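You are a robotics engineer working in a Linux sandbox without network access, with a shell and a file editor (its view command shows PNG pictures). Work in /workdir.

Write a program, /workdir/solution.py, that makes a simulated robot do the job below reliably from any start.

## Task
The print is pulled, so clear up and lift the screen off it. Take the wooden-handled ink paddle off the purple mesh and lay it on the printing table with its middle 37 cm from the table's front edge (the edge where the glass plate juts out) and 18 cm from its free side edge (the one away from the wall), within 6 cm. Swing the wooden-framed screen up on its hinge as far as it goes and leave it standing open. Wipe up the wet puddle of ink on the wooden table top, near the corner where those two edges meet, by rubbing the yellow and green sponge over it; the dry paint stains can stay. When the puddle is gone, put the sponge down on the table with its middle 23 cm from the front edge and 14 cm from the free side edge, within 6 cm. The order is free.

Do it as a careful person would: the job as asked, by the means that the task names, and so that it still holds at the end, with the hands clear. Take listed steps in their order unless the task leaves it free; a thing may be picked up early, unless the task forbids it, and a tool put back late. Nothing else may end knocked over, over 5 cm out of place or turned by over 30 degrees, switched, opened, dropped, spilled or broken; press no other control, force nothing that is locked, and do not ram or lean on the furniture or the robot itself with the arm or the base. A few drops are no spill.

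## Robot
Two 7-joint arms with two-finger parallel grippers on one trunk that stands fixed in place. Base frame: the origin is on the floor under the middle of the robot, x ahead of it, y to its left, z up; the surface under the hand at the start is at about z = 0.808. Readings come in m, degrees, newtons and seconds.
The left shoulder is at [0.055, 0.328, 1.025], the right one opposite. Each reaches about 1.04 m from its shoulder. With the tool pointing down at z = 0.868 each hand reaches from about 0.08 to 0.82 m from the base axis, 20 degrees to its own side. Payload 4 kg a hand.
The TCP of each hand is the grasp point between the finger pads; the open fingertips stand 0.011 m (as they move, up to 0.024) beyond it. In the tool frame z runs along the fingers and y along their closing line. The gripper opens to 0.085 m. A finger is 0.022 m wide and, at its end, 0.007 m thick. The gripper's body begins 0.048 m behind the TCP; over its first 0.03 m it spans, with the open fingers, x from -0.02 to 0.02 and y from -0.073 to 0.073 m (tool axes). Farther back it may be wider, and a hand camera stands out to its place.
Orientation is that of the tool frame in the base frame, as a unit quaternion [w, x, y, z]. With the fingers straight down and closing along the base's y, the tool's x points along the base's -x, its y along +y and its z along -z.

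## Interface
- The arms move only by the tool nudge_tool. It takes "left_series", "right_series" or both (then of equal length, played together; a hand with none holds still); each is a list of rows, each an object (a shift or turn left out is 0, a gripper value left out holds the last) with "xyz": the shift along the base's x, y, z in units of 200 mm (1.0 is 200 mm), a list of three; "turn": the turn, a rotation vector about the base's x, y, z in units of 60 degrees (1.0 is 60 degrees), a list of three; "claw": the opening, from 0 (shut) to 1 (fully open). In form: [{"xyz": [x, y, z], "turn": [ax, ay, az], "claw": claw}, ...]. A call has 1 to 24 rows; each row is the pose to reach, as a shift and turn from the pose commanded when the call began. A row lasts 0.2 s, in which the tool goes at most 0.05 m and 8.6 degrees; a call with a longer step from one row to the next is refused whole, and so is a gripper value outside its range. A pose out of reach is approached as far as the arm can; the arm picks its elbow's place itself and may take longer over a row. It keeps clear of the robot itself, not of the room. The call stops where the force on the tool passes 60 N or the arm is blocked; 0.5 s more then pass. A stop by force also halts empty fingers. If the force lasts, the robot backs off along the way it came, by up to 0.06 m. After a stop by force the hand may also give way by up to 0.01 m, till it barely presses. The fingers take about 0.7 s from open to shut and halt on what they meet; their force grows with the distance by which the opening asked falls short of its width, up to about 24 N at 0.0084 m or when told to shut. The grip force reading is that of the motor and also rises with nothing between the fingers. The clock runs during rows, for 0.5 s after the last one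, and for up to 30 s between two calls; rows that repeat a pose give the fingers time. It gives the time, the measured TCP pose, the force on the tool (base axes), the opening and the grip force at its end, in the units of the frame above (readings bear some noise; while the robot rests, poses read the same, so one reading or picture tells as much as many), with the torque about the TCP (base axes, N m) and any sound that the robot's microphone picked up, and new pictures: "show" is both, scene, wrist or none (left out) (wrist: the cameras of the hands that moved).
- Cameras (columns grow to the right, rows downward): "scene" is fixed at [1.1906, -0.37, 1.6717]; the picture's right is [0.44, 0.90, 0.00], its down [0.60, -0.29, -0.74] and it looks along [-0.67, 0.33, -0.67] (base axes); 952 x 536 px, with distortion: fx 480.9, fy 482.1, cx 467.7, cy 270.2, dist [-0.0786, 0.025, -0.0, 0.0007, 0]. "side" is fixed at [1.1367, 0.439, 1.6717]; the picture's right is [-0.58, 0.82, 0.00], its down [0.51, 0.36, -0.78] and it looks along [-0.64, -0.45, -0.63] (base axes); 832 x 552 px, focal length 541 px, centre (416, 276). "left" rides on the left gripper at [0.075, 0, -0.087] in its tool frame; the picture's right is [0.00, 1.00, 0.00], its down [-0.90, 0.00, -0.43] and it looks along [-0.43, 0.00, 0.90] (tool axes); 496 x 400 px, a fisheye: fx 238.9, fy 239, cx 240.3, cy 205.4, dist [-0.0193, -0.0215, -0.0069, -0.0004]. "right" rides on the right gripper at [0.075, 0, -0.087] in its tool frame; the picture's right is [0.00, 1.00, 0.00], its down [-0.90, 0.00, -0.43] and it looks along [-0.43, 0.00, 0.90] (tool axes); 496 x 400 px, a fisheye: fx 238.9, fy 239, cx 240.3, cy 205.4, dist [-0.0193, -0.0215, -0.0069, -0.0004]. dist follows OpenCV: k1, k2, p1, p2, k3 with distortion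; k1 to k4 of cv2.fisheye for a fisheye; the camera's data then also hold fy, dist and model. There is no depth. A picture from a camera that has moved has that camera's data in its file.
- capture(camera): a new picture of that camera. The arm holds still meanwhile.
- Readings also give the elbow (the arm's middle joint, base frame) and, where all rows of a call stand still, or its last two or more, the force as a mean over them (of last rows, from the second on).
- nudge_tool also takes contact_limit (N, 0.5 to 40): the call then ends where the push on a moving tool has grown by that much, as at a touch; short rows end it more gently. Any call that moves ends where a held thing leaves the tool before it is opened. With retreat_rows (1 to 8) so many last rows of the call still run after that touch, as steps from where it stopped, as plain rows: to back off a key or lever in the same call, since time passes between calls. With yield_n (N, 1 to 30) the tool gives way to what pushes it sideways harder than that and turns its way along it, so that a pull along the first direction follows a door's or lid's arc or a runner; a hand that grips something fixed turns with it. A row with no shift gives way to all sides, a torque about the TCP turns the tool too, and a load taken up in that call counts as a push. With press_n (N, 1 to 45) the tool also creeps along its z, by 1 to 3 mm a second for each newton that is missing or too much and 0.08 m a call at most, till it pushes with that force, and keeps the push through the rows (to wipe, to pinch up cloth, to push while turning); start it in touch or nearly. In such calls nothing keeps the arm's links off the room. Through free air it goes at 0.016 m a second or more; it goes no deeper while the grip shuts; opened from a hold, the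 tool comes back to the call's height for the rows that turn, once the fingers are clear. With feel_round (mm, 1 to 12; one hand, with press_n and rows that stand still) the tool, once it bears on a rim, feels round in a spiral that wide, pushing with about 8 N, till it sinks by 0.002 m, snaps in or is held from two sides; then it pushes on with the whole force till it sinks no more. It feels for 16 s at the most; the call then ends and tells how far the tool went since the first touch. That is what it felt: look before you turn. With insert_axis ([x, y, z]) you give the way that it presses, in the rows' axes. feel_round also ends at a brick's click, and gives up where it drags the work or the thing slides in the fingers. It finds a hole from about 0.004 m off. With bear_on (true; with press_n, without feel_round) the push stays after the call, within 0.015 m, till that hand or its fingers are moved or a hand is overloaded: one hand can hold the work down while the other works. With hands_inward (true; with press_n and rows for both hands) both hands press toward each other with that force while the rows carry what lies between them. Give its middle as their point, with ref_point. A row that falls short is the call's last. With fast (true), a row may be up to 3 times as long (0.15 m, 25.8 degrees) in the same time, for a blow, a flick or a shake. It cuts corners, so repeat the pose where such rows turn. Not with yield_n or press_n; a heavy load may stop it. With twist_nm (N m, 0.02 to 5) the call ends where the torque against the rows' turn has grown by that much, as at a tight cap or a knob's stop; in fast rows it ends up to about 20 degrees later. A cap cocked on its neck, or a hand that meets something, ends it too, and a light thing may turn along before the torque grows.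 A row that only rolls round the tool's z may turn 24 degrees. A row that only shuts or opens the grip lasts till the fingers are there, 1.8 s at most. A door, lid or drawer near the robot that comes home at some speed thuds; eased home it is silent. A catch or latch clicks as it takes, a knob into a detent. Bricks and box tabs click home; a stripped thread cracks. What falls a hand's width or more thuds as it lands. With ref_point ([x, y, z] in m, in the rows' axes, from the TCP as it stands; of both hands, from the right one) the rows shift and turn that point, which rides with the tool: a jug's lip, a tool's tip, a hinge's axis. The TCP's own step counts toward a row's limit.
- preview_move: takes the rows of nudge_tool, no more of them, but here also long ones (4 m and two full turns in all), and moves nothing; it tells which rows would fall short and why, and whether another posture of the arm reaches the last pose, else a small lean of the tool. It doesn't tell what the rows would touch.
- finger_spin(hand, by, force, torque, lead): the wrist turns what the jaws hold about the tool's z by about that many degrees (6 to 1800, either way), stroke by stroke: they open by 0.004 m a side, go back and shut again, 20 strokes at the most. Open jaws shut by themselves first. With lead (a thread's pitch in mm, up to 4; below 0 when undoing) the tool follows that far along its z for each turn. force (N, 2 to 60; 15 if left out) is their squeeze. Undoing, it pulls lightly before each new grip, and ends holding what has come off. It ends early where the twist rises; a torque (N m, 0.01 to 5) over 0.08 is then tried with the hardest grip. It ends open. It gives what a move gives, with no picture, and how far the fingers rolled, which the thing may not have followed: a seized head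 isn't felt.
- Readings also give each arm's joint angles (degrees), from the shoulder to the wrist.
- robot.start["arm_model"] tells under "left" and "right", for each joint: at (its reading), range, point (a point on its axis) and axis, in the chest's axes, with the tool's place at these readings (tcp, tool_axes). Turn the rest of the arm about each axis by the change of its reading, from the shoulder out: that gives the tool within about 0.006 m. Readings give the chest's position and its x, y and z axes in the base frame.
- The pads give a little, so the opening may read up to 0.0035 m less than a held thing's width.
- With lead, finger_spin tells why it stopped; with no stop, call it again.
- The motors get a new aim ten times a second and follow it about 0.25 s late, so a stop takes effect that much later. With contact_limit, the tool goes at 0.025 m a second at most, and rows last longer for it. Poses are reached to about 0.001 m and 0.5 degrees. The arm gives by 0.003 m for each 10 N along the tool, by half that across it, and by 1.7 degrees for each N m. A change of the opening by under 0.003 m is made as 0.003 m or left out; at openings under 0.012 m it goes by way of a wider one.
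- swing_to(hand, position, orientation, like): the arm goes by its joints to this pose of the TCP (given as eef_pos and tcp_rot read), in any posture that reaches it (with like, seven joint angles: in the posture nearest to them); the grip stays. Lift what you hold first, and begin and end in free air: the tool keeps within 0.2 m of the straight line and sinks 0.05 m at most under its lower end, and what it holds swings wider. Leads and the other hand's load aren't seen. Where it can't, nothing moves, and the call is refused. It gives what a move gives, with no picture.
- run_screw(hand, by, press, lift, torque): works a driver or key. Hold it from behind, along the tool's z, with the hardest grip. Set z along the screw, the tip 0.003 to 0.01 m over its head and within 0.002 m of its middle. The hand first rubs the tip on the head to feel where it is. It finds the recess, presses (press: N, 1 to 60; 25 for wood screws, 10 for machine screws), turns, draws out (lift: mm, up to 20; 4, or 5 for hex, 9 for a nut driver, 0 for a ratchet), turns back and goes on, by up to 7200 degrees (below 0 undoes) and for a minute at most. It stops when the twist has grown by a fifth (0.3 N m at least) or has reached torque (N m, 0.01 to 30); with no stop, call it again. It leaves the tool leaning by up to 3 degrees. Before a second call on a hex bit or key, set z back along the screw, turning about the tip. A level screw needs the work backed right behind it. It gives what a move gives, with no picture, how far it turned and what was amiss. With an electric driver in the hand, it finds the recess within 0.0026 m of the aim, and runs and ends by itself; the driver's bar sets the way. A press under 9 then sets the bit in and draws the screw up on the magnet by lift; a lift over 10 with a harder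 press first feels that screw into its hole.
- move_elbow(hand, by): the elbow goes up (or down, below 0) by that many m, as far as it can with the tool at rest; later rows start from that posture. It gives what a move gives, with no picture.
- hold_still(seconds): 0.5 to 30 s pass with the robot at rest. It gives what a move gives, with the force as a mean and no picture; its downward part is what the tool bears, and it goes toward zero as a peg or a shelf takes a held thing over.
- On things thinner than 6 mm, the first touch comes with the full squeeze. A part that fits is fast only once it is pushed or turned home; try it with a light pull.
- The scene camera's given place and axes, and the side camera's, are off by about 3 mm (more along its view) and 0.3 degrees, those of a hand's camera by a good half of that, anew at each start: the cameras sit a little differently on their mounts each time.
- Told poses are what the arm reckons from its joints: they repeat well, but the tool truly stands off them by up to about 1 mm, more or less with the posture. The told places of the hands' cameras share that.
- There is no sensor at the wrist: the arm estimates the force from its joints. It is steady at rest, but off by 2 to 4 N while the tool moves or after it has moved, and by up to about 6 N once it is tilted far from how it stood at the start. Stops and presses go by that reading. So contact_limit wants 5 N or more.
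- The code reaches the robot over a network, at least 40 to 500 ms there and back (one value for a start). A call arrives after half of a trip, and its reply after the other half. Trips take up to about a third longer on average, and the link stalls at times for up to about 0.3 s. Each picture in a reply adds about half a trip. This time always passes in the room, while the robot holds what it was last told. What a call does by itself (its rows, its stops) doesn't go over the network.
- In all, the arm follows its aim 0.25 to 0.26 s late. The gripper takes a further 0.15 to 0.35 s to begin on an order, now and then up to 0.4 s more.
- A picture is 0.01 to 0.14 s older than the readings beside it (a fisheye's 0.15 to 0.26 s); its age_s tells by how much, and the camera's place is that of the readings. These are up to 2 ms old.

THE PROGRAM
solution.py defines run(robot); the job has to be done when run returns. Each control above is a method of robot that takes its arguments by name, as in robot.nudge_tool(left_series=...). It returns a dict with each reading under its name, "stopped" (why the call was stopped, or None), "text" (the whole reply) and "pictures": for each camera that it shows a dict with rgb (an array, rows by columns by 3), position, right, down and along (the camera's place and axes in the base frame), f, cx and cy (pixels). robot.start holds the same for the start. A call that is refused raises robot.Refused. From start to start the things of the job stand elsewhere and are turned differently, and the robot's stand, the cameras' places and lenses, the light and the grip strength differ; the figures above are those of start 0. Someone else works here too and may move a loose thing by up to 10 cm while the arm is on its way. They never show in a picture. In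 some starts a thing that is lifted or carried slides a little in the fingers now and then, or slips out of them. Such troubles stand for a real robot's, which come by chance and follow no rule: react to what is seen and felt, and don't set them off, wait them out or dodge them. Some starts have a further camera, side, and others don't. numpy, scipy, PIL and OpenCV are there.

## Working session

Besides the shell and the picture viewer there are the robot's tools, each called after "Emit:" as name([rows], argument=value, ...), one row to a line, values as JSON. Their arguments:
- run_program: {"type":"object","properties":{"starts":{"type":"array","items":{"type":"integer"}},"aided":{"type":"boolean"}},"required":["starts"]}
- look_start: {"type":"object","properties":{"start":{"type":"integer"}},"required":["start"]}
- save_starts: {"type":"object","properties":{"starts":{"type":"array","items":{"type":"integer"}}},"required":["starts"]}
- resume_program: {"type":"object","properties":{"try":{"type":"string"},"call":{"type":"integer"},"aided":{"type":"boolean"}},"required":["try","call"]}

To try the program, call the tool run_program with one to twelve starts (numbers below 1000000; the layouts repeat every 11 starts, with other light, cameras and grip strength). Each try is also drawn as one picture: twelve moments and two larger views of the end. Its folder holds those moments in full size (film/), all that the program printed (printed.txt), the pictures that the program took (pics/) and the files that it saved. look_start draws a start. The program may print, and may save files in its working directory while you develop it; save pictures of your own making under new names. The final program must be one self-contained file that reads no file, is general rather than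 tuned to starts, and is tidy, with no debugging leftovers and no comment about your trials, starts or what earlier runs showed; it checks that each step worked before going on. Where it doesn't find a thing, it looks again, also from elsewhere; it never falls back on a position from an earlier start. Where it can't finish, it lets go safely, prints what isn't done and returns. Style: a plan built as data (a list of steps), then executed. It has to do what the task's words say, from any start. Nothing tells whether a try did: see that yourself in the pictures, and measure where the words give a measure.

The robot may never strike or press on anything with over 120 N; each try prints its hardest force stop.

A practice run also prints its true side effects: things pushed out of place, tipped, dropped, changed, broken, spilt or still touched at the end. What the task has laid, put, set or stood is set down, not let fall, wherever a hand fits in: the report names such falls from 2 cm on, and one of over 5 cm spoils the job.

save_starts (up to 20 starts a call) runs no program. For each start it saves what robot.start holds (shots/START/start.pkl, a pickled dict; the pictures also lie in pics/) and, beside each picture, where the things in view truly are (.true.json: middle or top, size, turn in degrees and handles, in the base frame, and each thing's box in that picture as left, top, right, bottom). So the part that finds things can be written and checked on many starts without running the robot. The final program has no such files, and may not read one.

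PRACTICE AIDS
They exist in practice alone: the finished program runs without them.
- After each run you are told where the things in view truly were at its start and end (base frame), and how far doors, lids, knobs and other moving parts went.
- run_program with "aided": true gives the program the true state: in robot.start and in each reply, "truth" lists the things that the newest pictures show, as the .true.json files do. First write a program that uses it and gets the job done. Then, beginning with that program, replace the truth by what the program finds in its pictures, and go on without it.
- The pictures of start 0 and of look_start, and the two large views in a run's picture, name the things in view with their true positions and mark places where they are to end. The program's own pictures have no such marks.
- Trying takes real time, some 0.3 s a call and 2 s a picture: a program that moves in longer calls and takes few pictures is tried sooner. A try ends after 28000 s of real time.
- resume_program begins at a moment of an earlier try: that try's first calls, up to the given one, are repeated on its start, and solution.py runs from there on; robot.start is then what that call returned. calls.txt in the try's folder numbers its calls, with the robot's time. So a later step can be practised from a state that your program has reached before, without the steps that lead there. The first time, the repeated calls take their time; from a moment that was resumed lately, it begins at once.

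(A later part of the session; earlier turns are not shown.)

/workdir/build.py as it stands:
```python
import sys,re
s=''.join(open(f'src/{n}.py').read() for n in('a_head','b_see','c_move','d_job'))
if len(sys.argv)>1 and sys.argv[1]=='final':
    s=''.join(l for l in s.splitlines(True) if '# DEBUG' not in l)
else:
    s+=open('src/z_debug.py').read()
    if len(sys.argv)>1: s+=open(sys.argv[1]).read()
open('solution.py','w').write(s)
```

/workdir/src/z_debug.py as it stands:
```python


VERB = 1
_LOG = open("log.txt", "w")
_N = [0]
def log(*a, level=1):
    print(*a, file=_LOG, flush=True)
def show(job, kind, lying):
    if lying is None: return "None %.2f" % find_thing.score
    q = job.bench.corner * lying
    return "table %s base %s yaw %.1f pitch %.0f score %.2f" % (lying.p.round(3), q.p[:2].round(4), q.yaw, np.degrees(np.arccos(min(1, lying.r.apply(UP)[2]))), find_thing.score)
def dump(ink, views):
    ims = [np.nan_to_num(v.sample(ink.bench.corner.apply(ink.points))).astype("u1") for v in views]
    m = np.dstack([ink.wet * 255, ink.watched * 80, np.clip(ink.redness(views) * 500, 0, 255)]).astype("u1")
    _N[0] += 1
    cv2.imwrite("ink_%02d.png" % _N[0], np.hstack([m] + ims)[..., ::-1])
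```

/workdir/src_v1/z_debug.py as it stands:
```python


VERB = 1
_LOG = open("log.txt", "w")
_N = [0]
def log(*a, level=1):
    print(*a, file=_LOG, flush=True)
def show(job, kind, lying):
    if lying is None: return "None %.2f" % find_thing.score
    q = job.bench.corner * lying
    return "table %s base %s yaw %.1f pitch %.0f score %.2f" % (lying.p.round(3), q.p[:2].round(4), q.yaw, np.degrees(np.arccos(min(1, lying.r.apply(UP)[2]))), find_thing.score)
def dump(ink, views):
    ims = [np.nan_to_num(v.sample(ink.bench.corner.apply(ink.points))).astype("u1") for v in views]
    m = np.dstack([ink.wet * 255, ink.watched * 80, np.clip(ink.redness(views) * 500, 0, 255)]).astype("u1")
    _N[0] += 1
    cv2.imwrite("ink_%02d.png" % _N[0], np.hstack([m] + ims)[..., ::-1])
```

```bash
cd /workdir && python build.py final && wc -l solution.py && grep -n "DEBUG\|log(" solution.py; sed -n 1,420p solution.py
```

```text
1128 solution.py
"""Clears up a screen-printing table: wipes the ink puddle, puts the sponge and the
ink paddle in their places and swings the screen open.

Positions are in table coordinates: the origin lies on the floor under the corner where
the front edge meets the free side edge, x runs to the back, y off the free side, z up.
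Lengths are in metres, angles in degrees and forces in newtons.
"""
from collections import namedtuple
from contextlib import suppress
from itertools import product
from typing import Callable, NamedTuple

import cv2
import numpy as np
from scipy import ndimage
from scipy.spatial.transform import Rotation

# The job: where the middles of the things are to end.
PADDLE_GOAL = (0.37, -0.18)
SPONGE_GOAL = (0.23, -0.14)
GOAL_TOLERANCE = 0.035

# The furniture.
TABLE_Z = 0.800
MESH_Z = 0.810
BAR_EDGE_Z = 0.842
BAR_TOP_Z = 0.846
BAR_WIDTH = 0.042
HINGE_Z = 0.832
HINGE_FROM_CORNER = (0.615, -0.620)
FRONT_BAR_RADIUS = 0.624
BACK_BAR_RADIUS = 0.057
SIDE_BAR_OFFSET = 0.239
WORKING_AREA = ((0.0, -0.87), (0.56, 0.0))

# The hands.
SHOULDERS = {"left": (0.055, 0.328, 1.025), "right": (0.055, -0.328, 1.025)}
WRIST_TO_TCP = 0.3095
WRIST_REACH = (0.30, 0.712)
FULL_OPENING = 0.085
FINGER_HALF_WIDTH = 0.011
ELBOW_UP = (5, 15, 0, 85, 0, 55, 0)
REACHING_SIDEWAYS = (-10, 45, 0, 120, 90, -90, 0)

# How things are handled.
HOVER = 0.10
TOUCH_FORCE = 8
STOP_FORCE = 8
LEAST_GRIP_FORCE = 2
CARRY_CLEARANCE = 0.012
DRAG_TILTS = (15, 30, 42, 52, 62)
DRAG_DEPTH = 0.006
LONGEST_DRAG = 0.14
RUBBING_STEP = 0.0065
RUBBING_AREA = ((0.05, -0.30), (0.36, -0.04))
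HANDOVER_ANGLE = 15

UP = np.array([0.0, 0.0, 1.0])


class Trouble(Exception):
    """A step went wrong in a way that another attempt may mend."""


class DeadEnd(Trouble):
    """A step cannot go on as things stand."""


# ---------------------------------------------------------------- geometry

class Pose(namedtuple("Pose", "p r")):
    """A place and an orientation; a * b is b, given in the frame of a."""

    def __mul__(self, other):
        return Pose(self.apply(other.p), self.r * other.r)

    def apply(self, points):
        return np.asarray(points, float) @ self.r.as_matrix().T + self.p

    def inverse(self):
        return Pose(-self.r.inv().apply(self.p), self.r.inv())

    def shifted(self, shift):
        return Pose(self.p + shift, self.r)

    def backed(self, distance):
        return self.shifted(-distance * self.r.apply(UP))

    def near(self, other, distance, degrees):
        turn = np.degrees((self.r * other.r.inv()).magnitude())
        return np.linalg.norm(self.p - other.p) < distance and turn < degrees

    @property
    def yaw(self):
        x, y, _ = self.r.apply([1.0, 0.0, 0.0])
        return np.degrees(np.arctan2(y, x))


def about(axis, degrees):
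    return Rotation.from_euler(axis, degrees, degrees=True)


def level(x, y, z=0.0, yaw=0.0):
    return Pose(np.array([x, y, z], float), about("z", yaw))


def tool(position, yaw, tilt=0.0):
    """Fingers down, the camera toward yaw, the fingertips swung that way by tilt."""
    return Pose(np.array(position, float), about("z", yaw) * about("y", -tilt) * about("x", 180))


def wrap(degrees):
    return (degrees + 180) % 360 - 180


def span(low, high, step):
    return np.arange(low, high + step / 2, step)


def fingertip_reach(opening):
    """How far the fingertips stand beyond the TCP."""
    return np.sqrt(0.057 ** 2 - (opening / 2 - 0.005) ** 2) - 0.0328


def gripper_blocks(opening):
    """Corners of the convex blocks that make up a gripper, in its tool frame."""
    half, tip = opening / 2, fingertip_reach(opening)
    slices = [[(0.020, -0.035, 0.035, -0.052), (0.038, -0.038, 0.038, -0.075)]]
    for side in (-1, 1):
        slices.append([(FINGER_HALF_WIDTH, side * half, side * (half + 0.008), tip),
                       (FINGER_HALF_WIDTH, side * half, side * (half + 0.015), tip - 0.038)])
        slices.append([(0.016, side * half, side * (half + 0.030), tip - 0.044),
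                       (0.020, side * 0.010, side * 0.073, -0.060)])
    return [np.array([(x, y, z) for depth, *ys, z in block for x in (-depth, depth) for y in ys])
            for block in slices]


def gripper_points(opening):
    """Points all over a gripper, in its tool frame."""
    shares = np.linspace(0, 1, 4)[:, None, None, None]
    return np.concatenate([(shares * block + (1 - shares) * block[:, None]).reshape(-1, 3)
                           for block in gripper_blocks(opening)])


def grid(xs, ys, z):
    x, y = np.meshgrid(xs, ys, indexing="ij")
    return np.stack([x, y, np.full_like(x, z)], -1)


def underside_points(size):
    return grid(np.linspace(-0.5, 0.5, 15) * size[0], np.linspace(-0.5, 0.5, 3) * size[1], 0).reshape(-1, 3)


def interpolate(start, path, step, turn_step):
    """Poses from start through those of path, no farther apart than the steps."""
    poses = []
    for end in path:
        shift, turn = end.p - start.p, (end.r * start.r.inv()).as_rotvec(degrees=True)
        count = int(np.ceil(max(np.linalg.norm(shift) / step, np.linalg.norm(turn) / turn_step, 1)))
        poses += [Pose(start.p + share * shift, Rotation.from_rotvec(share * turn, degrees=True) * start.r)
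                  for share in np.arange(1, count + 1) / count]
        start = end
    return poses


class Bench:
    """The printing table, the screen that is hinged to it and the loose things last seen there."""

    def __init__(self, corner, hinge):
        self.corner = corner
        self.hinge = np.array([*hinge, HINGE_Z])
        self.things = {}

    def shoulder(self, hand):
        return self.corner.inverse().apply(SHOULDERS[hand])

    def screen(self, angle):
        """The screen's own frame, with its origin on the hinge, at an opening angle."""
        return Pose(self.hinge, about("y", angle))

    def depth_in_screen(self, points):
        """How far points lie inside the middle line of the shut screen's bars."""
        radius = self.hinge[0] - points[..., 0]
        sideways = SIDE_BAR_OFFSET - abs(points[..., 1] - self.hinge[1])
        return np.minimum(np.minimum(FRONT_BAR_RADIUS - radius, radius - BACK_BAR_RADIUS), sideways)

    def floor(self, points):
        """Height of the mesh or the table top under points."""
        return np.where(self.depth_in_screen(points) > 0, MESH_Z, TABLE_Z)

    def ground(self, points, margin):
        """Like floor, but with the bars, widened by margin."""
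        on_bar = abs(self.depth_in_screen(points)) < BAR_WIDTH / 2 + margin
        return np.where(on_bar, BAR_TOP_Z, self.floor(points))

    def rise_needed(self, points, handled, margin):
        """How far points must go up to clear the ground and all things but the handled one; below 0 if they do."""
        height = self.ground(points, margin)
        for kind, lying in self.things.items():
            if kind is not handled:
                over = (abs(lying.inverse().apply(points)[..., :2]) < np.array(kind.size[:2]) / 2 + margin).all(-1)
                height = np.where(over, np.maximum(height, lying.p[2] + kind.size[2]), height)
        return (height - points[..., 2]).max()

    def bears(self, points):
        """Whether the underside that these points make up rests on the ground without sinking in."""
        sunk, touching = ((self.ground(points, margin) - points[..., 2]).max() for margin in (-0.006, 0.003))
        return sunk < 0.008 and touching > -0.008


# ---------------------------------------------------------------- pictures

class View:
    """One picture; for a hand's camera, the hand's own fingers are masked out."""

    def __init__(self, picture, hand_pose=None, opening=None):
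        self.camera = picture
        self.axes = np.array([picture[name] for name in ("right", "down", "along")], float)
        self.rgb = np.array(picture["rgb"], np.float32)
        if hand_pose is not None:
            fingers = np.zeros(self.rgb.shape[:2], np.uint8)
            for block in gripper_blocks(min(opening, FULL_OPENING)):
                pixels = np.stack(self.project(hand_pose.apply(block))[:2], -1)
                cv2.fillConvexPoly(fingers, cv2.convexHull(pixels.astype(np.int32)), 1)
            self.rgb[cv2.dilate(fingers, np.ones((9, 9), np.uint8)) > 0] = np.nan

    def project(self, points):
        """Columns and rows of base-frame points, and whether the lens takes them in."""
        camera = self.camera
        x, y, z = np.moveaxis((points - np.array(camera["position"])) @ self.axes.T, -1, 0)
        k = camera.get("dist")
        if camera.get("model") == "fisheye":
            radius = np.hypot(x, y) + 1e-12
            angle = np.arctan2(radius, z)
            scale = angle * np.polyval([*k[::-1], 1], angle ** 2) / radius
            x, y, visible = x * scale, y * scale, angle < 1.0
        else:
            x, y = x / np.maximum(z, 0.01), y / np.maximum(z, 0.01)
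            r2 = x * x + y * y
            visible = r2 < 2.0
            if k is not None:
                scale = np.polyval([k[4], k[1], k[0], 1], r2)
                x, y = (x * scale + 2 * k[2] * x * y + k[3] * (r2 + 2 * x * x),
                        y * scale + 2 * k[3] * x * y + k[2] * (r2 + 2 * y * y))
        return camera["f"] * x + camera["cx"], camera.get("fy", camera["f"]) * y + camera["cy"], visible

    def sample(self, points):
        """Colours at a grid of base-frame points; NaN where they are not seen."""
        columns, rows, visible = self.project(points)
        columns, rows = (np.where(visible, c, -9).astype(np.float32) for c in (columns, rows))
        return cv2.remap(self.rgb, columns, rows, cv2.INTER_LINEAR, borderValue=(np.nan,) * 3)

    def channels(self, points):
        return np.moveaxis(self.sample(points), -1, 0)


def known_mean(values, axis=0):
    """The mean of what is not NaN; NaN where nothing is."""
    count = np.isfinite(values).sum(axis)
    return np.where(count > 0, np.nansum(values, axis) / np.maximum(count, 1), np.nan)


def colour_maps(views, points, *colours):
    """For each colour measure, its mean over the views at a grid of base-frame points."""
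    samples = [view.channels(points) for view in views]
    return [known_mean(np.array([colour(*rgb) for rgb in samples])) for colour in colours]


def box_mean(image, step, xs, ys):
    """At each cell, the mean over a box of offsets from it; unseen cells count as zero."""
    (i0, i1), (j0, j1) = (np.round(np.array(ends) / step).astype(int) for ends in (xs, ys))
    pad = int(max(abs(i0), abs(i1), abs(j0), abs(j1)))
    sums = cv2.integral(np.pad(np.nan_to_num(image).astype(float), pad))
    rows, columns = image.shape

    def at(i, j):
        return sums[pad + i:pad + i + rows, pad + j:pad + j + columns]

    total = at(i1 + 1, j1 + 1) - at(i0, j1 + 1) - at(i1 + 1, j0) + at(i0, j0)
    return total / ((i1 - i0 + 1) * (j1 - j0 + 1))


def peak(image):
    return np.unravel_index(np.argmax(image), image.shape)


def brown(r, g, b):
    return np.clip((r - b) / (r + g + b + 30) / 0.1, -0.3, 1.0)


def purple(r, g, b):
    return np.clip(np.minimum(b - g - 12, 3 * (r - g + 6)) / 16, 0.0, 1.0)


def warm(r, g, b):
    return np.maximum(np.minimum(r, 1.3 * g) - b, 0)


def wooden(r, g, b):
    return np.clip((warm(r, g, b) / (r + 20) - 0.17) / 0.06, -1.0, 1.0)


def pale(r, g, b):
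    return np.minimum(r, g)


def green(r, g, b):
    return np.clip((np.minimum(g - r, 1.5 * (g - b)) / (g + 20) - 0.12) / 0.05, -1.0, 1.0)


def red(r, g, b):
    return (r - g - 1.5 * np.maximum(g - b, 0)) / (r + 20)


# ---------------------------------------------------------------- finding the furniture

MESH_SEEN = 0.3


def find_table_corner(views):
    """The table's frame in the base frame, from where the brown top ends; None if unseen."""
    step, best = 0.004, (0.2, None)
    for yaw in span(-12, 12, 2):
        points = level(0, 0, 0, yaw).apply(grid(span(0.1, 1.2, step), span(-0.6, 0.8, step), TABLE_Z))
        top, tint = colour_maps(views, points, brown, purple)
        side = (box_mean(top, step, (0, 0.4), (-0.04, 0))
                - box_mean(top, step, (0, 0.4), (step, 0.04)))
        front = (box_mean(top, step, (0, 0.04), (-0.33, 0))
                 - box_mean(top, step, (-0.04, -step), (-0.33, 0)))
        mesh = box_mean(tint, step, (0.15, 0.5), (-0.48, -0.44))
        score = np.sqrt(np.maximum(side, 0) * np.maximum(front, 0)) * (mesh > MESH_SEEN)
        if score.max() > best[0]:
            best = score.max(), level(*points[peak(score)][:2], 0, yaw)
    return best[1]


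def bar_evidence(views, frame, along, across, axis):
    """For each offset across, how clearly both top edges of a bar show around it."""
    step, half = across[1] - across[0], BAR_WIDTH / 2
    wide = span(across[0] - BAR_WIDTH, across[-1] + BAR_WIDTH, step)
    points = frame.apply(grid(*((wide, along) if axis == 0 else (along, wide)), BAR_EDGE_Z))
    evidence = np.zeros(len(across))
    for view in views:
        change = ndimage.gaussian_filter1d(view.sample(points), 0.0012 / step, axis, order=1)
        edges = np.nan_to_num(np.linalg.norm(known_mean(change, 1 - axis), axis=-1))
        evidence += np.sqrt(np.interp(across - half, wide, edges) * np.interp(across + half, wide, edges))
    return evidence


def find_bench(overviews, close_views):
    """The table and the shut screen; None unless both are seen."""
    corner = find_table_corner(overviews)
    if corner is None:
        return None
    hinge_x, hinge_y = HINGE_FROM_CORNER
    offsets, fits = span(-0.02, 0.02, 0.0005), []
    for yaw in span(-3, 3, 0.25):
        frame = corner * level(hinge_x - FRONT_BAR_RADIUS, hinge_y, 0, yaw)
        front = bar_evidence(close_views, frame, span(-0.2, 0.2, 0.004), offsets, 0)
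        sides = sum(bar_evidence(close_views, frame, span(0.04, 0.5, 0.004), offsets + y, 1)
                    for y in (-SIDE_BAR_OFFSET, SIDE_BAR_OFFSET))
        hinge = frame * level(offsets[front.argmax()] + FRONT_BAR_RADIUS, offsets[sides.argmax()])
        fits.append((front.max() + sides.max(), hinge))
    hinge = max(fits, key=lambda fit: fit[0])[1]
    corner = Pose(corner.p, hinge.r)
    bench = Bench(corner, corner.inverse().apply(hinge.p)[:2])
    return bench if mesh_evidence(overviews, bench, 0) > MESH_SEEN else None


def mesh_evidence(views, bench, angle):
    """How purple the two side strips of the mesh look if the screen stands at this angle."""
    strips = np.concatenate([span(-0.19, -0.16, 0.005), span(0.14, 0.18, 0.005)])
    mesh = grid(span(-0.45, -0.12, 0.005), strips, MESH_Z - HINGE_Z)
    tint, = colour_maps(views, (bench.corner * bench.screen(angle)).apply(mesh), purple)
    return np.nan_to_num(known_mean(tint.ravel()))


def find_screen_angle(views, bench):
    """How far the screen stands open; None if its mesh is not seen."""
    angles = span(0, 90, 1)
    evidence = np.array([mesh_evidence(views, bench, angle) for angle in angles])
    evidence = ndimage.uniform_filter1d(evidence, 5, mode="nearest")
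    return angles[evidence.argmax()] if evidence.max() > MESH_SEEN else None


# ---------------------------------------------------------------- finding loose things

SURE_FIT, FAIR_FIT = 0.5, 0.4


def ridge(image, step, half_width, contrast):
    """Near 1 where both margins of a strip along x, this wide, stand out from what lies beside them."""
    seen = np.isfinite(image)

    def strip(side, low, high):
        ys = sorted(side * (half_width + offset) for offset in (low, high))
        share = box_mean(seen, step, (-0.004, 0.004), ys)
        mean = box_mean(image, step, (-0.004, 0.004), ys) / np.maximum(share, 0.01)
        return np.where(share > 0.5, mean, np.nan)

    rise = np.minimum(*(strip(side, -0.009, -0.002) - strip(side, 0.002, 0.009) for side in (-1, 1)))
    return rise / (abs(rise) + contrast)


def paddle_score(rgb, step):
    """How well each cell fits the middle of a paddle whose blade points along x."""
    wood = box_mean(wooden(*rgb), step, (-0.004, 0.004), (-0.006, 0.006))
    handle = np.maximum(ridge(warm(*rgb), step, 0.010, 15), np.minimum(ridge(pale(*rgb), step, 0.010, 15), wood))
    blade = ridge(pale(*rgb), step, 0.018, 20)
    return (0.65 * box_mean(handle, step, (-0.11, 0.03), (0, 0))
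            + 0.35 * box_mean(blade, step, (0.04, 0.11), (0, 0)))


def sponge_score(rgb, step):
    """How well each cell fits the middle of the sponge's green face, its length along x."""
    return box_mean(green(*rgb), step, (-0.045, 0.045), (-0.03, 0.03))


class Kind(NamedTuple):
    """A loose thing: how it looks and how it is taken."""
```

```bash
cd /workdir && sed -n 420,780p solution.py
```

```text
    """A loose thing: how it looks and how it is taken."""
    name: str
    size: tuple
    symmetry: int  # the turn after which it looks the same
    score: Callable
    grip_points: tuple  # along its length, from its middle
    tilts: tuple
    openings: tuple  # for the approach, widest first
    squeeze: float  # the opening asked while it is held
    held: tuple  # the range in which the opening then reads
    tip_gap: float  # between the fingertips and what it lies on
    drag_behind: float  # how far behind its middle to press, lest a drag tip it over


PADDLE = Kind("ink paddle", (0.22, 0.036, 0.012), 360, paddle_score,
              grip_points=(-0.01, 0.01, -0.035, -0.06, -0.085), tilts=(0, 15, 25, 35, 42), openings=(0.05, 0.036),
              squeeze=0.0, held=(0.012, 0.030), tip_gap=0.0025, drag_behind=-0.003)
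SPONGE = Kind("sponge", (0.09, 0.06, 0.032), 180, sponge_score,
              grip_points=(0.0, -0.012, 0.012), tilts=(0, 15, 30), openings=(0.085, 0.075),
              squeeze=0.04, held=(0.030, 0.065), tip_gap=0.008, drag_behind=0.016)

Fit = namedtuple("Fit", "score best_view_score pose")


def best_fit(views, bench, kind, guess, radius, turns, step, pool=np.mean):
    """The best fit of a thing that lies in the plane of guess, within radius of it and turned by one of turns."""
    length, _, thickness = kind.size
    offsets = span(-radius - 0.6 * length, radius + 0.6 * length, step)
    cells, fits = grid(offsets, offsets, 0), []
    for turn in turns:
        turned = guess * level(0, 0, 0, turn)
        points, top = turned.apply(cells), (bench.corner * turned).apply(cells + thickness * UP)
        scores = np.array([kind.score(view.channels(top), step) for view in views])
        sunk = bench.ground(points, 0.005) > points[..., 2] + 0.02
        allowed = ((np.linalg.norm(cells, axis=-1) <= radius)
                   & (box_mean(sunk, step, (-length / 2, length / 2), (0, 0)) < 0.7)
                   & ((points[..., :2] > WORKING_AREA[0]) & (points[..., :2] < WORKING_AREA[1])).all(-1))
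        score = np.where(allowed, pool(scores, axis=0), -1)
        best = peak(score)
        fits.append(Fit(score[best], scores.max(axis=0)[best], Pose(points[best], turned.r)))
    return max(fits, key=lambda fit: fit.score)


def settle(views, bench, kind, guesses, least_score):
    """Refines the guesses; returns the pose that rests on something and suits the views best, or None."""
    underside = underside_points(kind.size) * (1, 0.5, 1)
    fits = [best_fit(views, bench, kind, guess, 0.06, span(-12, 12, 3), 0.003) for guess in guesses]
    fits = [fit for fit in fits if fit.score > 0 and bench.bears(fit.pose.apply(underside))]
    if not fits:
        return None
    fit = best_fit(views, bench, kind, max(fits, key=lambda fit: fit.score).pose, 0.008, span(-2, 2, 0.5), 0.001)
    return fit.pose if fit.best_view_score > least_score else None


def find_thing(views, bench, kind):
    """The pose of a loose thing's underside, lying flat or propped on a bar; None if it is not seen."""
    everywhere = level(*np.mean(WORKING_AREA, axis=0), (TABLE_Z + MESH_Z) / 2)
    rough = best_fit(views, bench, kind, everywhere, 0.5, np.arange(0, kind.symmetry, 6), 0.004, np.max).pose
    stances = [(TABLE_Z, 0), (MESH_Z, 0)]
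    if bench.ground(rough.apply(underside_points(kind.size)), 0.05).max() > MESH_Z:
        stances += product(span(MESH_Z, BAR_TOP_Z, 0.009), (0, -10, 10, -17, 17))
    guesses = [Pose(np.array([*rough.p[:2], height]), rough.r * about("y", pitch)) for height, pitch in stances]
    return settle(views, bench, kind, guesses, SURE_FIT)


def find_again(view, bench, kind, expected):
    """The pose of a thing that was last seen at expected and may have been moved a little."""
    rough = best_fit([view], bench, kind, expected, 0.13, np.arange(0, kind.symmetry, 6), 0.004).pose
    if kind.symmetry == 180 and abs(wrap(rough.yaw - expected.yaw)) > 90:
        rough = rough * level(0, 0, 0, 180)
    return settle([view], bench, kind, [rough], FAIR_FIT)


class Ink:
    """Tells wet red ink from dry red stains on the front part of the table."""

    STEP = 0.002
    LEAST_PUDDLE, LEAST_TRACE, LARGEST_STAIN = 12e-4, 0.5e-4, 7e-4

    def __init__(self, bench):
        self.bench = bench
        self.points = grid(span(0.004, 0.4, self.STEP), span(-0.355, -0.004, self.STEP), TABLE_Z)
        self.watched = None
        self.wet = None

    def grown(self, mask, distance):
        return ndimage.distance_transform_edt(~mask) * self.STEP <= distance

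    def redness(self, views):
        """The most that any view shows, as glare can whiten wet ink in one of them."""
        maps = [colour_maps([view], self.bench.corner.apply(self.points), red)[0] for view in views]
        return ndimage.gaussian_filter(np.nan_to_num(maps).max(axis=0), 0.7)

    def patches(self, mask, least_area):
        labels, count = ndimage.label(mask)
        patches = (labels == label for label in range(1, count + 1))
        return [patch for patch in patches if patch.sum() * self.STEP ** 2 >= least_area]

    def find_puddle(self, views):
        """Takes the largest red patch as the puddle and the other red spots as dry stains."""
        redness = self.redness(views)
        puddle = max(self.patches(redness > 0.25, self.LEAST_PUDDLE), key=np.sum, default=None)
        if puddle is not None:
            stains = (redness > 0.2) & ~self.grown(puddle, 0.008)
            self.watched = self.grown(puddle, 0.09) & ~self.grown(stains, 0.006) | puddle
            self.wet = puddle
        return puddle is not None

    def update(self, views, just_rubbed=False):
        """Notes what is still red; a small patch that a rub has not changed is a dry stain."""
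        wet = np.zeros_like(self.wet)
        for patch in self.patches((self.redness(views) > 0.25) & self.watched, self.LEAST_TRACE):
            before = self.wet & self.grown(patch, 0.01)
            unchanged = (patch & before).sum() > 0.5 * (patch | before).sum()
            if just_rubbed and unchanged and patch.sum() * self.STEP ** 2 < self.LARGEST_STAIN:
                self.watched &= ~self.grown(patch, 0.006)
            else:
                wet |= patch
        self.wet = wet

    def extent(self):
        """The middle and the half widths of the box round the wet ink."""
        spots = self.points[self.wet][:, :2]
        return (spots.max(0) + spots.min(0)) / 2, np.ptp(spots, axis=0) / 2


# ---------------------------------------------------------------- moving a hand

BASE = level(0, 0)
OUT_OF_REACH = "out of reach"


class Hand:
    """One arm. Its poses are given in frame, which is the table's once that has been found."""

    def __init__(self, robot, name):
        self.robot, self.name = robot, name
        self.frame = BASE
        self.note(robot.start)
        self.aim = self.measured

    def note(self, reply):
        w, x, y, z = reply[f"{self.name}_tcp_rot"]
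        self.measured = Pose(np.array(reply[f"{self.name}_eef_pos"], float), Rotation.from_quat([x, y, z, w]))
        self.opening = reply[f"{self.name}_grip_width"]
        self.grip_force = reply[f"{self.name}_finger_force"]
        self.joints = np.array(reply[f"{self.name}_joint angles"], float)

    @property
    def pose(self):
        return self.frame.inverse() * self.measured

    def holds(self, kind):
        return kind.held[0] <= self.opening <= kind.held[1] and self.grip_force > LEAST_GRIP_FORCE

    def series(self, poses, **claw):
        rows = [{"xyz": ((pose.p - self.aim.p) / 0.2).tolist(),
                 "turn": ((pose.r * self.aim.r.inv()).as_rotvec(degrees=True) / 60).tolist(), **claw}
                for pose in poses]
        return {f"{self.name}_series": rows}

    def can_follow(self, path):
        reply = self.robot.preview_move(**self.series([self.frame * pose for pose in path]))
        return "would fall short" not in reply["text"]

    def try_move(self, path, step=0.04, opening=None, in_touch=False, **limits):
        """Moves through the poses of path; returns why it ended early, or None."""
        claw = {} if opening is None else {"claw": opening / FULL_OPENING}
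        poses = interpolate(self.aim, [self.frame * pose for pose in path], step, 7.5)
        poses.append(poses[-1])
        for first in range(0, len(poses), 24):
            part = poses[first:first + 24]
            reply = self.robot.nudge_tool(**self.series(part, **claw), **limits)
            self.note(reply)
            trouble = reply["stopped"] or (None if self.measured.near(part[-1], 0.01, 4) else OUT_OF_REACH)
            self.aim = part[-1] if in_touch and not trouble else self.measured
            if trouble:
                return trouble
        return None

    def move(self, path, **options):
        trouble = self.try_move(path, **options)
        if trouble:
            raise Trouble(f"{self.name} hand: {trouble}")

    def grip(self, opening):
        self.note(self.robot.nudge_tool(**{f"{self.name}_series": [{"claw": opening / FULL_OPENING}]}))

    def swing(self, pose, posture):
        goal = self.frame * pose
        x, y, z, w = goal.r.as_quat().tolist()
        self.note(self.robot.swing_to(hand=self.name, position=goal.p.tolist(), orientation=[w, x, y, z],
                                      like=list(posture)))
        self.aim = self.measured
        if not self.measured.near(goal, 0.01, 4):
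            raise Trouble(f"{self.name} hand: did not arrive")

    def go_to(self, pose, opening=FULL_OPENING):
        """Goes to a pose in free air and ends with the elbow up."""
        elbow_up = abs(self.joints[2]) < 45 and abs(self.joints[6]) < 150
        if elbow_up and not self.pose.near(pose, 0.005, 2):
            self.try_move([pose], opening=opening)
        if abs(self.joints[2]) > 25 or not self.pose.near(pose, 0.005, 2):
            self.swing(pose, ELBOW_UP)
        if abs(self.opening - opening) > 0.005:
            self.grip(opening)

    def look(self):
        return View(self.robot.capture(camera=self.name)["pictures"][self.name], self.measured, self.opening)


# ---------------------------------------------------------------- choosing grasps

Grasp = namedtuple("Grasp", "cost pose opening")
Transfer = namedtuple("Transfer", "hand grasp target")
Destination = namedtuple("Destination", "hand spot tool_yaws")


def in_reach(bench, hand, pose):
    distance = np.linalg.norm(pose.backed(WRIST_TO_TCP).p - bench.shoulder(hand))
    return WRIST_REACH[0] < distance < WRIST_REACH[1]


def bearing(start, end):
    return np.degrees(np.arctan2(end[1] - start[1], end[0] - start[0]))


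def with_tips_at(point, yaw, tilt, opening):
    """The tool pose that puts the fingertips over a point, their lowest edge at its height."""
    lowest_edge = FINGER_HALF_WIDTH * np.sin(np.radians(tilt))
    return tool(point + lowest_edge * UP, yaw, tilt).backed(fingertip_reach(opening))


def grasps(bench, hand, kind, lying):
    """The grasps across a lying thing that the hand reaches without touching anything else."""
    outward = bearing(bench.shoulder(hand), lying.p)
    closed = kind.held[0]
    for along, flip, tilt, opening in product(kind.grip_points, (0, 180), kind.tilts, kind.openings):
        point, yaw = lying.apply([along, 0, 0]), lying.yaw + flip
        aside = abs(wrap(yaw - outward))
        if aside > 115:
            continue
        pose = with_tips_at(point, yaw, tilt, closed)
        hand_points = np.concatenate([gripper_points(opening), gripper_points(closed)])
        rise = max(bench.rise_needed(pose.apply(hand_points), kind, 0.005) + kind.tip_gap, -0.008)
        pose = pose.shifted(rise * UP)
        if rise < kind.tip_gap + 0.002 and in_reach(bench, hand, pose):
            cost = tilt / 30 + abs(along) / 0.04 + (aside / 100) ** 2 + 2 * kind.openings.index(opening)
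            yield Grasp(cost, pose, opening)


def transfers(bench, hand, kind, lying, destination):
    """The ways to bring a thing to a destination with one grasp, the best first."""
    found = []
    height = bench.floor(np.array(destination.spot))
    for grasp in grasps(bench, hand.name, kind, lying):
        hold = lying.inverse() * grasp.pose
        hand_points = hold.apply(gripper_points(grasp.opening))
        points = np.concatenate([underside_points(kind.size), hand_points])
        for rank, yaw in enumerate(destination.tool_yaws):
            target = level(*destination.spot, height, yaw - hold.yaw)
            target = target.shifted(max(height + 0.001 - target.apply(hand_points)[:, 2].min(), 0) * UP)
            fits = bench.rise_needed(target.apply(points), kind, 0.01) < 0.001
            if fits and in_reach(bench, hand.name, target * hold):
                found.append((grasp.cost + rank / 2, Transfer(hand, grasp, target)))
                break
    return [transfer for _, transfer in sorted(found, key=lambda entry: entry[0])]


def drag_strokes(bench, hand, kind, lying, spot):
    """Pairs of tool poses: shut fingertips pressed on a thing's top, then drawn toward a spot."""
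    outward, pull = bearing(bench.shoulder(hand), lying.p), level(0, 0, 0, bearing(lying.p, spot))
    length = min(np.linalg.norm(spot - lying.p[:2]), LONGEST_DRAG)
    for aside, tilt, along in product((0, -45, 45, -75, 75), DRAG_TILTS, kind.grip_points):
        touch = lying.apply([along, 0, kind.size[2]]) - pull.apply([kind.drag_behind, 0, 0])
        tips = level(*touch, outward + aside).apply([FINGER_HALF_WIDTH * np.cos(np.radians(tilt)), 0, 0])
        start = with_tips_at(tips, outward + aside, tilt, 0)
        end = start.shifted(pull.apply([length, 0, 0]))
        if all(in_reach(bench, hand, pose) and bench.rise_needed(pose.apply(gripper_points(0)), kind, 0.005) < -0.005
               for pose in interpolate(start, [start, end], 0.02, 90)):
            yield start.shifted(-DRAG_DEPTH * UP), end.shifted(-DRAG_DEPTH * UP)


def spiral(middle, half_widths):
    """Places for the sponge's middle: once round the ink's rim, then inward, gathering it up."""
    radii = np.clip(half_widths + (0.004, 0.012), 0.02, 0.09)
    turns = np.linspace(0, max(2.0, radii.max() / 0.024), 200)
    shrink = np.clip((turns[-1] - turns) / (turns[-1] - 0.9), 0, 1)
    angles = 2 * np.pi * turns
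    places = middle + radii * shrink[:, None] * np.stack([np.cos(angles), np.sin(angles)], -1)
    places = np.clip(places, *RUBBING_AREA)
    travelled = np.concatenate([[0], np.cumsum(np.linalg.norm(np.diff(places, axis=0), axis=1))])
    stations = span(0, travelled[-1], RUBBING_STEP)
    return np.stack([np.interp(stations, travelled, places[:, axis]) for axis in (0, 1)], -1)


def bar_grip(bench, angle):
    """The right hand's pose on the screen's front bar."""
    return bench.screen(angle) * tool((-FRONT_BAR_RADIUS, -0.05, 0.008), -90)


def corner_push(bench, angle):
    """The left hand's pose with its shut fingertips under the screen's front left corner."""
    screen = bench.screen(angle)
    share = np.clip((angle - HANDOVER_ANGLE) / 53, 0, 1)
    pose = tool(screen.apply([0.004 - FRONT_BAR_RADIUS, SIDE_BAR_OFFSET - 0.009, MESH_Z - HINGE_Z]),
                -80 + 52 * share, 90 + 15 * share)
    normal = pose.r.inv().apply(screen.r.apply(UP))
    touching_point = [*(np.clip(5 * normal[:2], -1, 1) * (FINGER_HALF_WIDTH, 0.007)), fingertip_reach(0)]
    return pose.shifted(-pose.r.apply(touching_point))


# ---------------------------------------------------------------- the job

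Load = namedtuple("Load", "hand kind hold opening")

SEARCH_TILTS = (20, 40)
LOOK_POSES = {"left": tool((0.03, -0.17, 1.08), 0, 25), "right": tool((0.06, -0.62, 1.12), 0, 25)}
LOOK_SHIFTS = ((0.0, 0.0, 0.0), (0.08, 0.04, -0.03), (-0.06, -0.04, 0.06))
PARK_POSES = {"left": tool((-0.08, -0.04, 1.10), 0, 15), "right": tool((-0.15, -0.76, 1.12), 0, 0)}
INK_WATCH_POSE = tool((0.11, -0.48, 1.0), 90, 45)
SCREEN_WATCH_POSE = tool((0.15, -0.27, 1.20), -42, 90)
SPONGE_ASIDE = (0.27, -0.085, TABLE_Z + 0.015)

# Places where things are easy to grasp; the paddle goes by the one on the mesh if no single grasp will do.
HANDY_ON_MESH = (0.17, -0.54)
HANDY_ON_TABLE = {SPONGE: (0.20, -0.10), PADDLE: (0.365, -0.205)}

SPONGE_DESTINATIONS = [Destination("left", SPONGE_GOAL, (20, 0, -20, 45, -45))]
PADDLE_DESTINATIONS = [Destination("left", PADDLE_GOAL, (22, 12, 30, 0, -12)),
                       Destination("right", HANDY_ON_MESH, (-32, -20, -45)),
                       Destination("left", HANDY_ON_MESH, (-32, -45))]


class Job:
    def __init__(self, robot):
        self.robot = robot
        self.hands = {name: Hand(robot, name) for name in SHOULDERS}
        self.left, self.right = self.hands["left"], self.hands["right"]
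        self.fixed_cameras = [name for name in ("scene", "side") if name in robot.start["pictures"]]
        self.first_views = [View(robot.start["pictures"][name]) for name in self.fixed_cameras]
        self.bench = self.ink = self.load = self.views = self.stop_angle = None
        self.screen_moved = False

    # Looking.

    def fixed_views(self):
        return [View(self.robot.capture(camera=name)["pictures"][name]) for name in self.fixed_cameras]

    def overview(self, shift=LOOK_SHIFTS[0]):
        """Pictures from both hands above the table; kept until something is touched."""
        if self.views is None or self.views[0] != shift:
            poses = {name: pose.shifted(shift) for name, pose in LOOK_POSES.items()}
            if self.screen_moved:
                poses["right"] = PARK_POSES["right"]
            for name in ("left", "right"):
                self.hands[name].go_to(poses[name])
            self.views = shift, [self.left.look(), self.right.look()]
        return self.views[1]

    def locate(self, kind):
```

```bash
cd /workdir && sed -n 780,1128p solution.py
```

```text
    def locate(self, kind):
        """Where a thing lies now; looks from other places and with other cameras if need be."""
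        self.bench.things.pop(kind, None)
        for shift, with_fixed in product(LOOK_SHIFTS, (False, True)):
            lying = find_thing(self.overview(shift) + (self.fixed_views() if with_fixed else []), self.bench, kind)
            if lying is not None:
                self.bench.things[kind] = lying
                return lying
        raise DeadEnd(f"the {kind.name} is not to be seen")

    def lies_at(self, kind, spot):
        return self.load is None and np.linalg.norm(self.locate(kind).p[:2] - spot) < GOAL_TOLERANCE

    def screen_angle(self):
        self.right.go_to(PARK_POSES["right"])
        for shift in LOOK_SHIFTS:
            self.left.move([SCREEN_WATCH_POSE.shifted(shift)], opening=FULL_OPENING)
            angle = find_screen_angle([self.left.look(), *self.fixed_views()], self.bench)
            self.left.go_to(LOOK_POSES["left"])
            if angle is not None:
                return angle
        raise Trouble("the screen is not to be seen")

    # Handling loose things.

    def make_room_for(self, hand):
        self.views = None
        other = self.right if hand is self.left else self.left
        other.go_to(PARK_POSES[other.name])

    def choose_transfer(self, kind, lying, destinations):
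        on_mesh = self.bench.depth_in_screen(lying.p) > 0
        for destination in destinations if on_mesh else destinations[:1]:
            hand = self.hands[destination.hand]
            for transfer in transfers(self.bench, hand, kind, lying, destination)[:5]:
                grasp = transfer.grasp.pose
                release = transfer.target * lying.inverse() * grasp
                self.make_room_for(hand)
                if hand.can_follow([grasp.backed(HOVER), grasp, grasp.shifted(0.05 * UP), release]):
                    return transfer
        return None

    def look_closely(self, hand, kind, expected):
        """The thing's pose from the hand above it, since it may have been moved meanwhile."""
        lying = find_again(hand.look(), self.bench, kind, expected)
        if lying is None:
            raise Trouble(f"the {kind.name} is no longer where it was")
        self.bench.things[kind] = lying
        return lying

    def drag(self, kind, lying):
        """Slides a thing that cannot be grasped where it lies toward a handier place."""
        on_mesh = self.bench.depth_in_screen(lying.p) > 0
        hand, spot = (self.right, HANDY_ON_MESH) if on_mesh else (self.left, HANDY_ON_TABLE[kind])
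        self.make_room_for(hand)
        for _ in range(4):
            start, end = next(drag_strokes(self.bench, hand.name, kind, lying, spot), (None, None))
            if start is None or start.near(end, 0.015, 1):
                break
            if hand.pose.near(start.backed(HOVER), 0.025, 20):
                hand.move([start.shifted(0.04 * UP), start.shifted(0.02 * UP)], step=0.02, opening=0)
                hand.try_move([start], contact_limit=TOUCH_FORCE)
                higher = max(hand.pose.p[2] - 0.002 - start.p[2], 0) * UP
                hand.try_move([start.shifted(higher), end.shifted(higher)], step=0.012)
                hand.move([hand.pose.shifted(HOVER * UP)])
                return
            hand.move([start.backed(HOVER)], opening=FULL_OPENING)
            lying = self.look_closely(hand, kind, lying)
        raise DeadEnd(f"the {kind.name} is out of reach")

    def pick_up(self, kind, destinations):
        """Grasps a thing so that it can be put down at one of the destinations; returns that pose."""
        lying, last_look = self.locate(kind), None
        for _ in range(8):
            transfer = self.choose_transfer(kind, lying, destinations)
            if transfer is None:
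                self.drag(kind, lying)
                lying, last_look = self.locate(kind), None
                continue
            hand, grasp, target = transfer
            hand.move([grasp.pose.backed(HOVER)], opening=grasp.opening)
            if last_look and last_look[0] is hand and last_look[1].near(lying, 0.025, 12):
                break
            last_look, lying = (hand, lying), self.look_closely(hand, kind, lying)
        else:
            raise Trouble(f"found no way to grasp the {kind.name}")
        hand.move([grasp.pose], contact_limit=TOUCH_FORCE)
        self.load = Load(hand, kind, lying.inverse() * grasp.pose, grasp.opening)
        hand.grip(kind.squeeze)
        self.check_hold()
        return target

    def check_hold(self):
        hand, kind = self.load[:2]
        if not hand.holds(kind):
            raise Trouble(f"the {kind.name} is not in the hand")

    def carry(self, target):
        """Takes the held thing to just above target, close over whatever lies on the way."""
        hand, kind, hold, _ = self.load
        start = hand.pose * hold.inverse()
        track = interpolate(start, [start, target], 0.015, 5)
        points = np.concatenate([underside_points(kind.size), hold.apply(gripper_points(hand.opening))])
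        rises = np.array([self.bench.rise_needed(pose.apply(points), kind, 0.012) for pose in track])
        apart = abs(np.subtract.outer(range(len(track)), range(len(track))))
        rises = (rises - 0.012 * np.maximum(apart - 1, 0)).max(axis=1) + CARRY_CLEARANCE
        hand.move([pose.shifted(max(rise, 0) * UP) * hold for pose, rise in zip(track, rises)], step=0.02)
        self.check_hold()

    def put_down(self, target):
        hand, _, hold, _ = self.load
        hand.try_move([target.shifted(0.001 * UP) * hold], contact_limit=TOUCH_FORCE)
        self.let_go()

    def let_go(self):
        hand, opening = self.load.hand, self.load.opening
        self.load = self.views = None
        hand.grip(opening)
        hand.move([hand.pose.backed(0.04), hand.pose.backed(0.04).shifted(0.06 * UP)], step=0.02)

    def recover(self):
        """Sets down what is still held, right where it is, and lifts the hands off the work."""
        self.views = None
        if self.load is not None:
            hand, kind, hold, _ = self.load
            if hand.holds(kind):
                carried = hand.pose * hold.inverse()
                gap = -self.bench.rise_needed(carried.apply(underside_points(kind.size)), kind, 0)
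                self.put_down(carried.shifted(-gap * UP))
            else:
                self.let_go()
        for hand in self.hands.values():
            if hand.pose.p[2] < 0.9:
                hand.move([hand.pose.backed(0.04), hand.pose.backed(0.04).shifted(0.06 * UP)], step=0.02)

    # The steps and their checks.

    def work_from(self, corner):
        for hand in self.hands.values():
            hand.frame = corner

    def find_table(self):
        """Finds the table roughly; if the fixed cameras do not show it, the hands look ahead as well."""
        corner = find_table_corner(self.first_views)
        for tilt in SEARCH_TILTS:
            if corner is None:
                for hand in self.hands.values():
                    hand.go_to(tool(hand.pose.p, 0, tilt))
                corner = find_table_corner([self.left.look(), self.right.look(), *self.fixed_views()])
        if corner is None:
            raise DeadEnd("the table is not to be seen")
        self.work_from(corner)

    def table_is_known(self):
        return self.left.frame is not BASE

    def find_screen(self):
        for shift in LOOK_SHIFTS:
            views = self.overview(shift)
            self.bench = find_bench(views + self.first_views, views)
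            if self.bench is not None:
                self.work_from(self.bench.corner)
                return
        raise DeadEnd("the screen is not to be seen")

    def screen_is_known(self):
        return self.bench is not None

    def find_puddle(self):
        ink = Ink(self.bench)
        if not any(ink.find_puddle(self.overview(shift) + self.fixed_views()) for shift in LOOK_SHIFTS):
            raise DeadEnd("the puddle is not to be seen")
        self.ink = ink

    def puddle_is_known(self):
        return self.ink is not None

    def wipe(self):
        self.pick_up(SPONGE, SPONGE_DESTINATIONS)
        hand, hold = self.load.hand, self.load.hold
        for _ in range(5):
            track = [level(x, y, TABLE_Z, -hold.yaw) for x, y in spiral(*self.ink.extent())]
            self.carry(track[0])
            hand.try_move([track[0] * hold], step=0.005, in_touch=True, contact_limit=15)
            hand.move([pose * hold for pose in track], in_touch=True)
            self.carry(level(*SPONGE_ASIDE, -25 - hold.yaw))
            self.right.move([INK_WATCH_POSE])
            views = [self.right.look(), *self.fixed_views()]
            self.ink.update(views, just_rubbed=True)
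            if not self.ink.wet.any():
                return
        raise Trouble("ink is left after rubbing")

    def puddle_is_gone(self):
        if self.load is None and not self.ink.wet.any():
            self.ink.update(self.overview()[:1])
        return not self.ink.wet.any()

    def put_sponge_down(self):
        if self.load is None:
            target = self.pick_up(SPONGE, SPONGE_DESTINATIONS)
        else:
            target = level(*SPONGE_GOAL, TABLE_Z, SPONGE_DESTINATIONS[0].tool_yaws[0] - self.load.hold.yaw)
        self.carry(target)
        self.put_down(target)

    def sponge_is_in_place(self):
        return self.lies_at(SPONGE, SPONGE_GOAL)

    def move_paddle(self):
        target = self.pick_up(PADDLE, PADDLE_DESTINATIONS)
        self.carry(target)
        self.put_down(target)

    def paddle_is_in_place(self):
        return self.lies_at(PADDLE, PADDLE_GOAL)

    def paddle_is_off_the_screen(self):
        outline = self.locate(PADDLE).apply(underside_points(PADDLE.size))
        return (self.bench.depth_in_screen(outline) < -BAR_WIDTH / 2).all()

    def lower_screen(self, hand, grip, lowest):
        """Lets the screen down along its arc from wherever the hand bears it."""
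        arc = [grip(self.bench, angle) for angle in span(lowest, 80, 1.5)[::-1]]
        hand.try_move([hand.pose] + [pose for pose in arc if pose.p[2] <= hand.pose.p[2]], in_touch=True)

    def lift_by_front_bar(self):
        """Raises the screen a little with the right hand and hands it over to the left fingertips."""
        left, right = self.left, self.right
        arc = [bar_grip(self.bench, angle) for angle in span(0, HANDOVER_ANGLE, 1.5)]
        right.move([arc[0].backed(0.09)], opening=0.08)
        right.move([arc[0]], contact_limit=TOUCH_FORCE)
        try:
            right.grip(0)
            if abs(right.opening - BAR_WIDTH) > 0.006:
                raise Trouble("missed the screen's front bar")
            right.move(arc, in_touch=True)
            self.reach_under_screen(HANDOVER_ANGLE)
        except Trouble:
            left.try_move([left.pose.backed(0.08)])
            self.lower_screen(right, bar_grip, 0)
            raise
        finally:
            right.grip(0.08)
            right.move([right.pose.backed(0.07), PARK_POSES["right"]])

    def reach_under_screen(self, angle):
        below = corner_push(self.bench, angle - 2)
        self.left.move([below.backed(0.08)])
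        self.left.move([below], contact_limit=TOUCH_FORCE)
        self.left.move([corner_push(self.bench, angle - 0.1)], step=0.005, in_touch=True)

    def push_to_stop(self, angle):
        """Pushes the screen on from this angle; returns the angle at which it stops twice running."""
        left, angles = self.left, span(angle, 80, 0.25)
        track = [corner_push(self.bench, a) for a in angles]

        def reached():
            return np.argmin([np.linalg.norm(pose.p - left.pose.p) for pose in track])

        try:
            left.move([pose for pose, a in zip(track[::6], angles[::6]) if a <= max(55, angle)], in_touch=True)
            stops = []
            for _ in range(6):
                first = reached()
                left.move([track[max(first - 6, 0)]], in_touch=True)
                ending = left.try_move(track[first::4], in_touch=True, contact_limit=STOP_FORCE)
                stops.append(angles[reached()])
                if ending in (None, OUT_OF_REACH):
                    break
                if len(stops) > 1 and abs(stops[-1] - stops[-2]) < 0.6:
                    return stops[-1]
            raise Trouble("did not feel the screen's stop")
        except Trouble:
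            self.lower_screen(left, corner_push, 5)
            raise

    def open_screen(self):
        angle = self.screen_angle() if self.screen_moved else 0
        shut = angle < HANDOVER_ANGLE
        if shut and not self.paddle_is_off_the_screen():
            raise DeadEnd("the paddle still lies on the screen")
        angle = max(angle - 10, HANDOVER_ANGLE)
        self.make_room_for(self.left)
        self.left.go_to(LOOK_POSES["left"], opening=0)
        self.left.swing(corner_push(self.bench, HANDOVER_ANGLE).backed(0.1).shifted(0.05 * UP), REACHING_SIDEWAYS)
        self.screen_moved, self.stop_angle = True, None
        try:
            if shut:
                self.lift_by_front_bar()
            else:
                self.reach_under_screen(angle)
            self.stop_angle = self.push_to_stop(angle)
        finally:
            self.left.move([self.left.pose.backed(0.03), self.left.pose.backed(0.1)], step=0.015)

    def screen_stands_open(self):
        return self.stop_angle is not None and abs(self.screen_angle() - self.stop_angle) < 10

    def stand_clear(self):
        self.recover()
        if self.table_is_known():
            for name, hand in self.hands.items():
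                hand.go_to(PARK_POSES[name])


Step = namedtuple("Step", "what act is_done needs attempts")

PLAN = [
    Step("find the table", Job.find_table, Job.table_is_known, None, 2),
    Step("find the screen", Job.find_screen, Job.screen_is_known, Job.table_is_known, 2),
    Step("find the puddle", Job.find_puddle, Job.puddle_is_known, Job.screen_is_known, 2),
    Step("wipe up the puddle with the sponge", Job.wipe, Job.puddle_is_gone, Job.puddle_is_known, 6),
    Step("put the sponge in its place", Job.put_sponge_down, Job.sponge_is_in_place, Job.screen_is_known, 5),
    Step("lay the paddle in its place", Job.move_paddle, Job.paddle_is_in_place, Job.screen_is_known, 9),
    Step("swing the screen open", Job.open_screen, Job.screen_stands_open, Job.screen_is_known, 3),
]


def carry_out(job, step):
    """Acts until the step's check passes; returns whether it does and whether that is new."""
    if step.needs is not None and not step.needs(job):
        return False, False
    for attempt in range(step.attempts + 1):
        try:
            if step.is_done(job):
                return True, attempt > 0
            if attempt < step.attempts:
                step.act(job)
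        except (Trouble, job.robot.Refused) as trouble:
            print(f"{step.what}: {trouble}")
            with suppress(Trouble, job.robot.Refused):
                job.recover()
            if isinstance(trouble, DeadEnd):
                break
    return False, False


def run(robot):
    """Goes through the plan, and again until a whole pass finds nothing more that it can do."""
    job = Job(robot)
    for _ in range(4):
        results = [carry_out(job, step) for step in PLAN]
        if not any(new for _, new in results):
            break
    with suppress(Trouble, robot.Refused):
        job.stand_clear()
    undone = [step.what for step, (done, _) in zip(PLAN, results) if not done]
    print("Not done: " + "; ".join(undone) if undone else "The job is done.")
```

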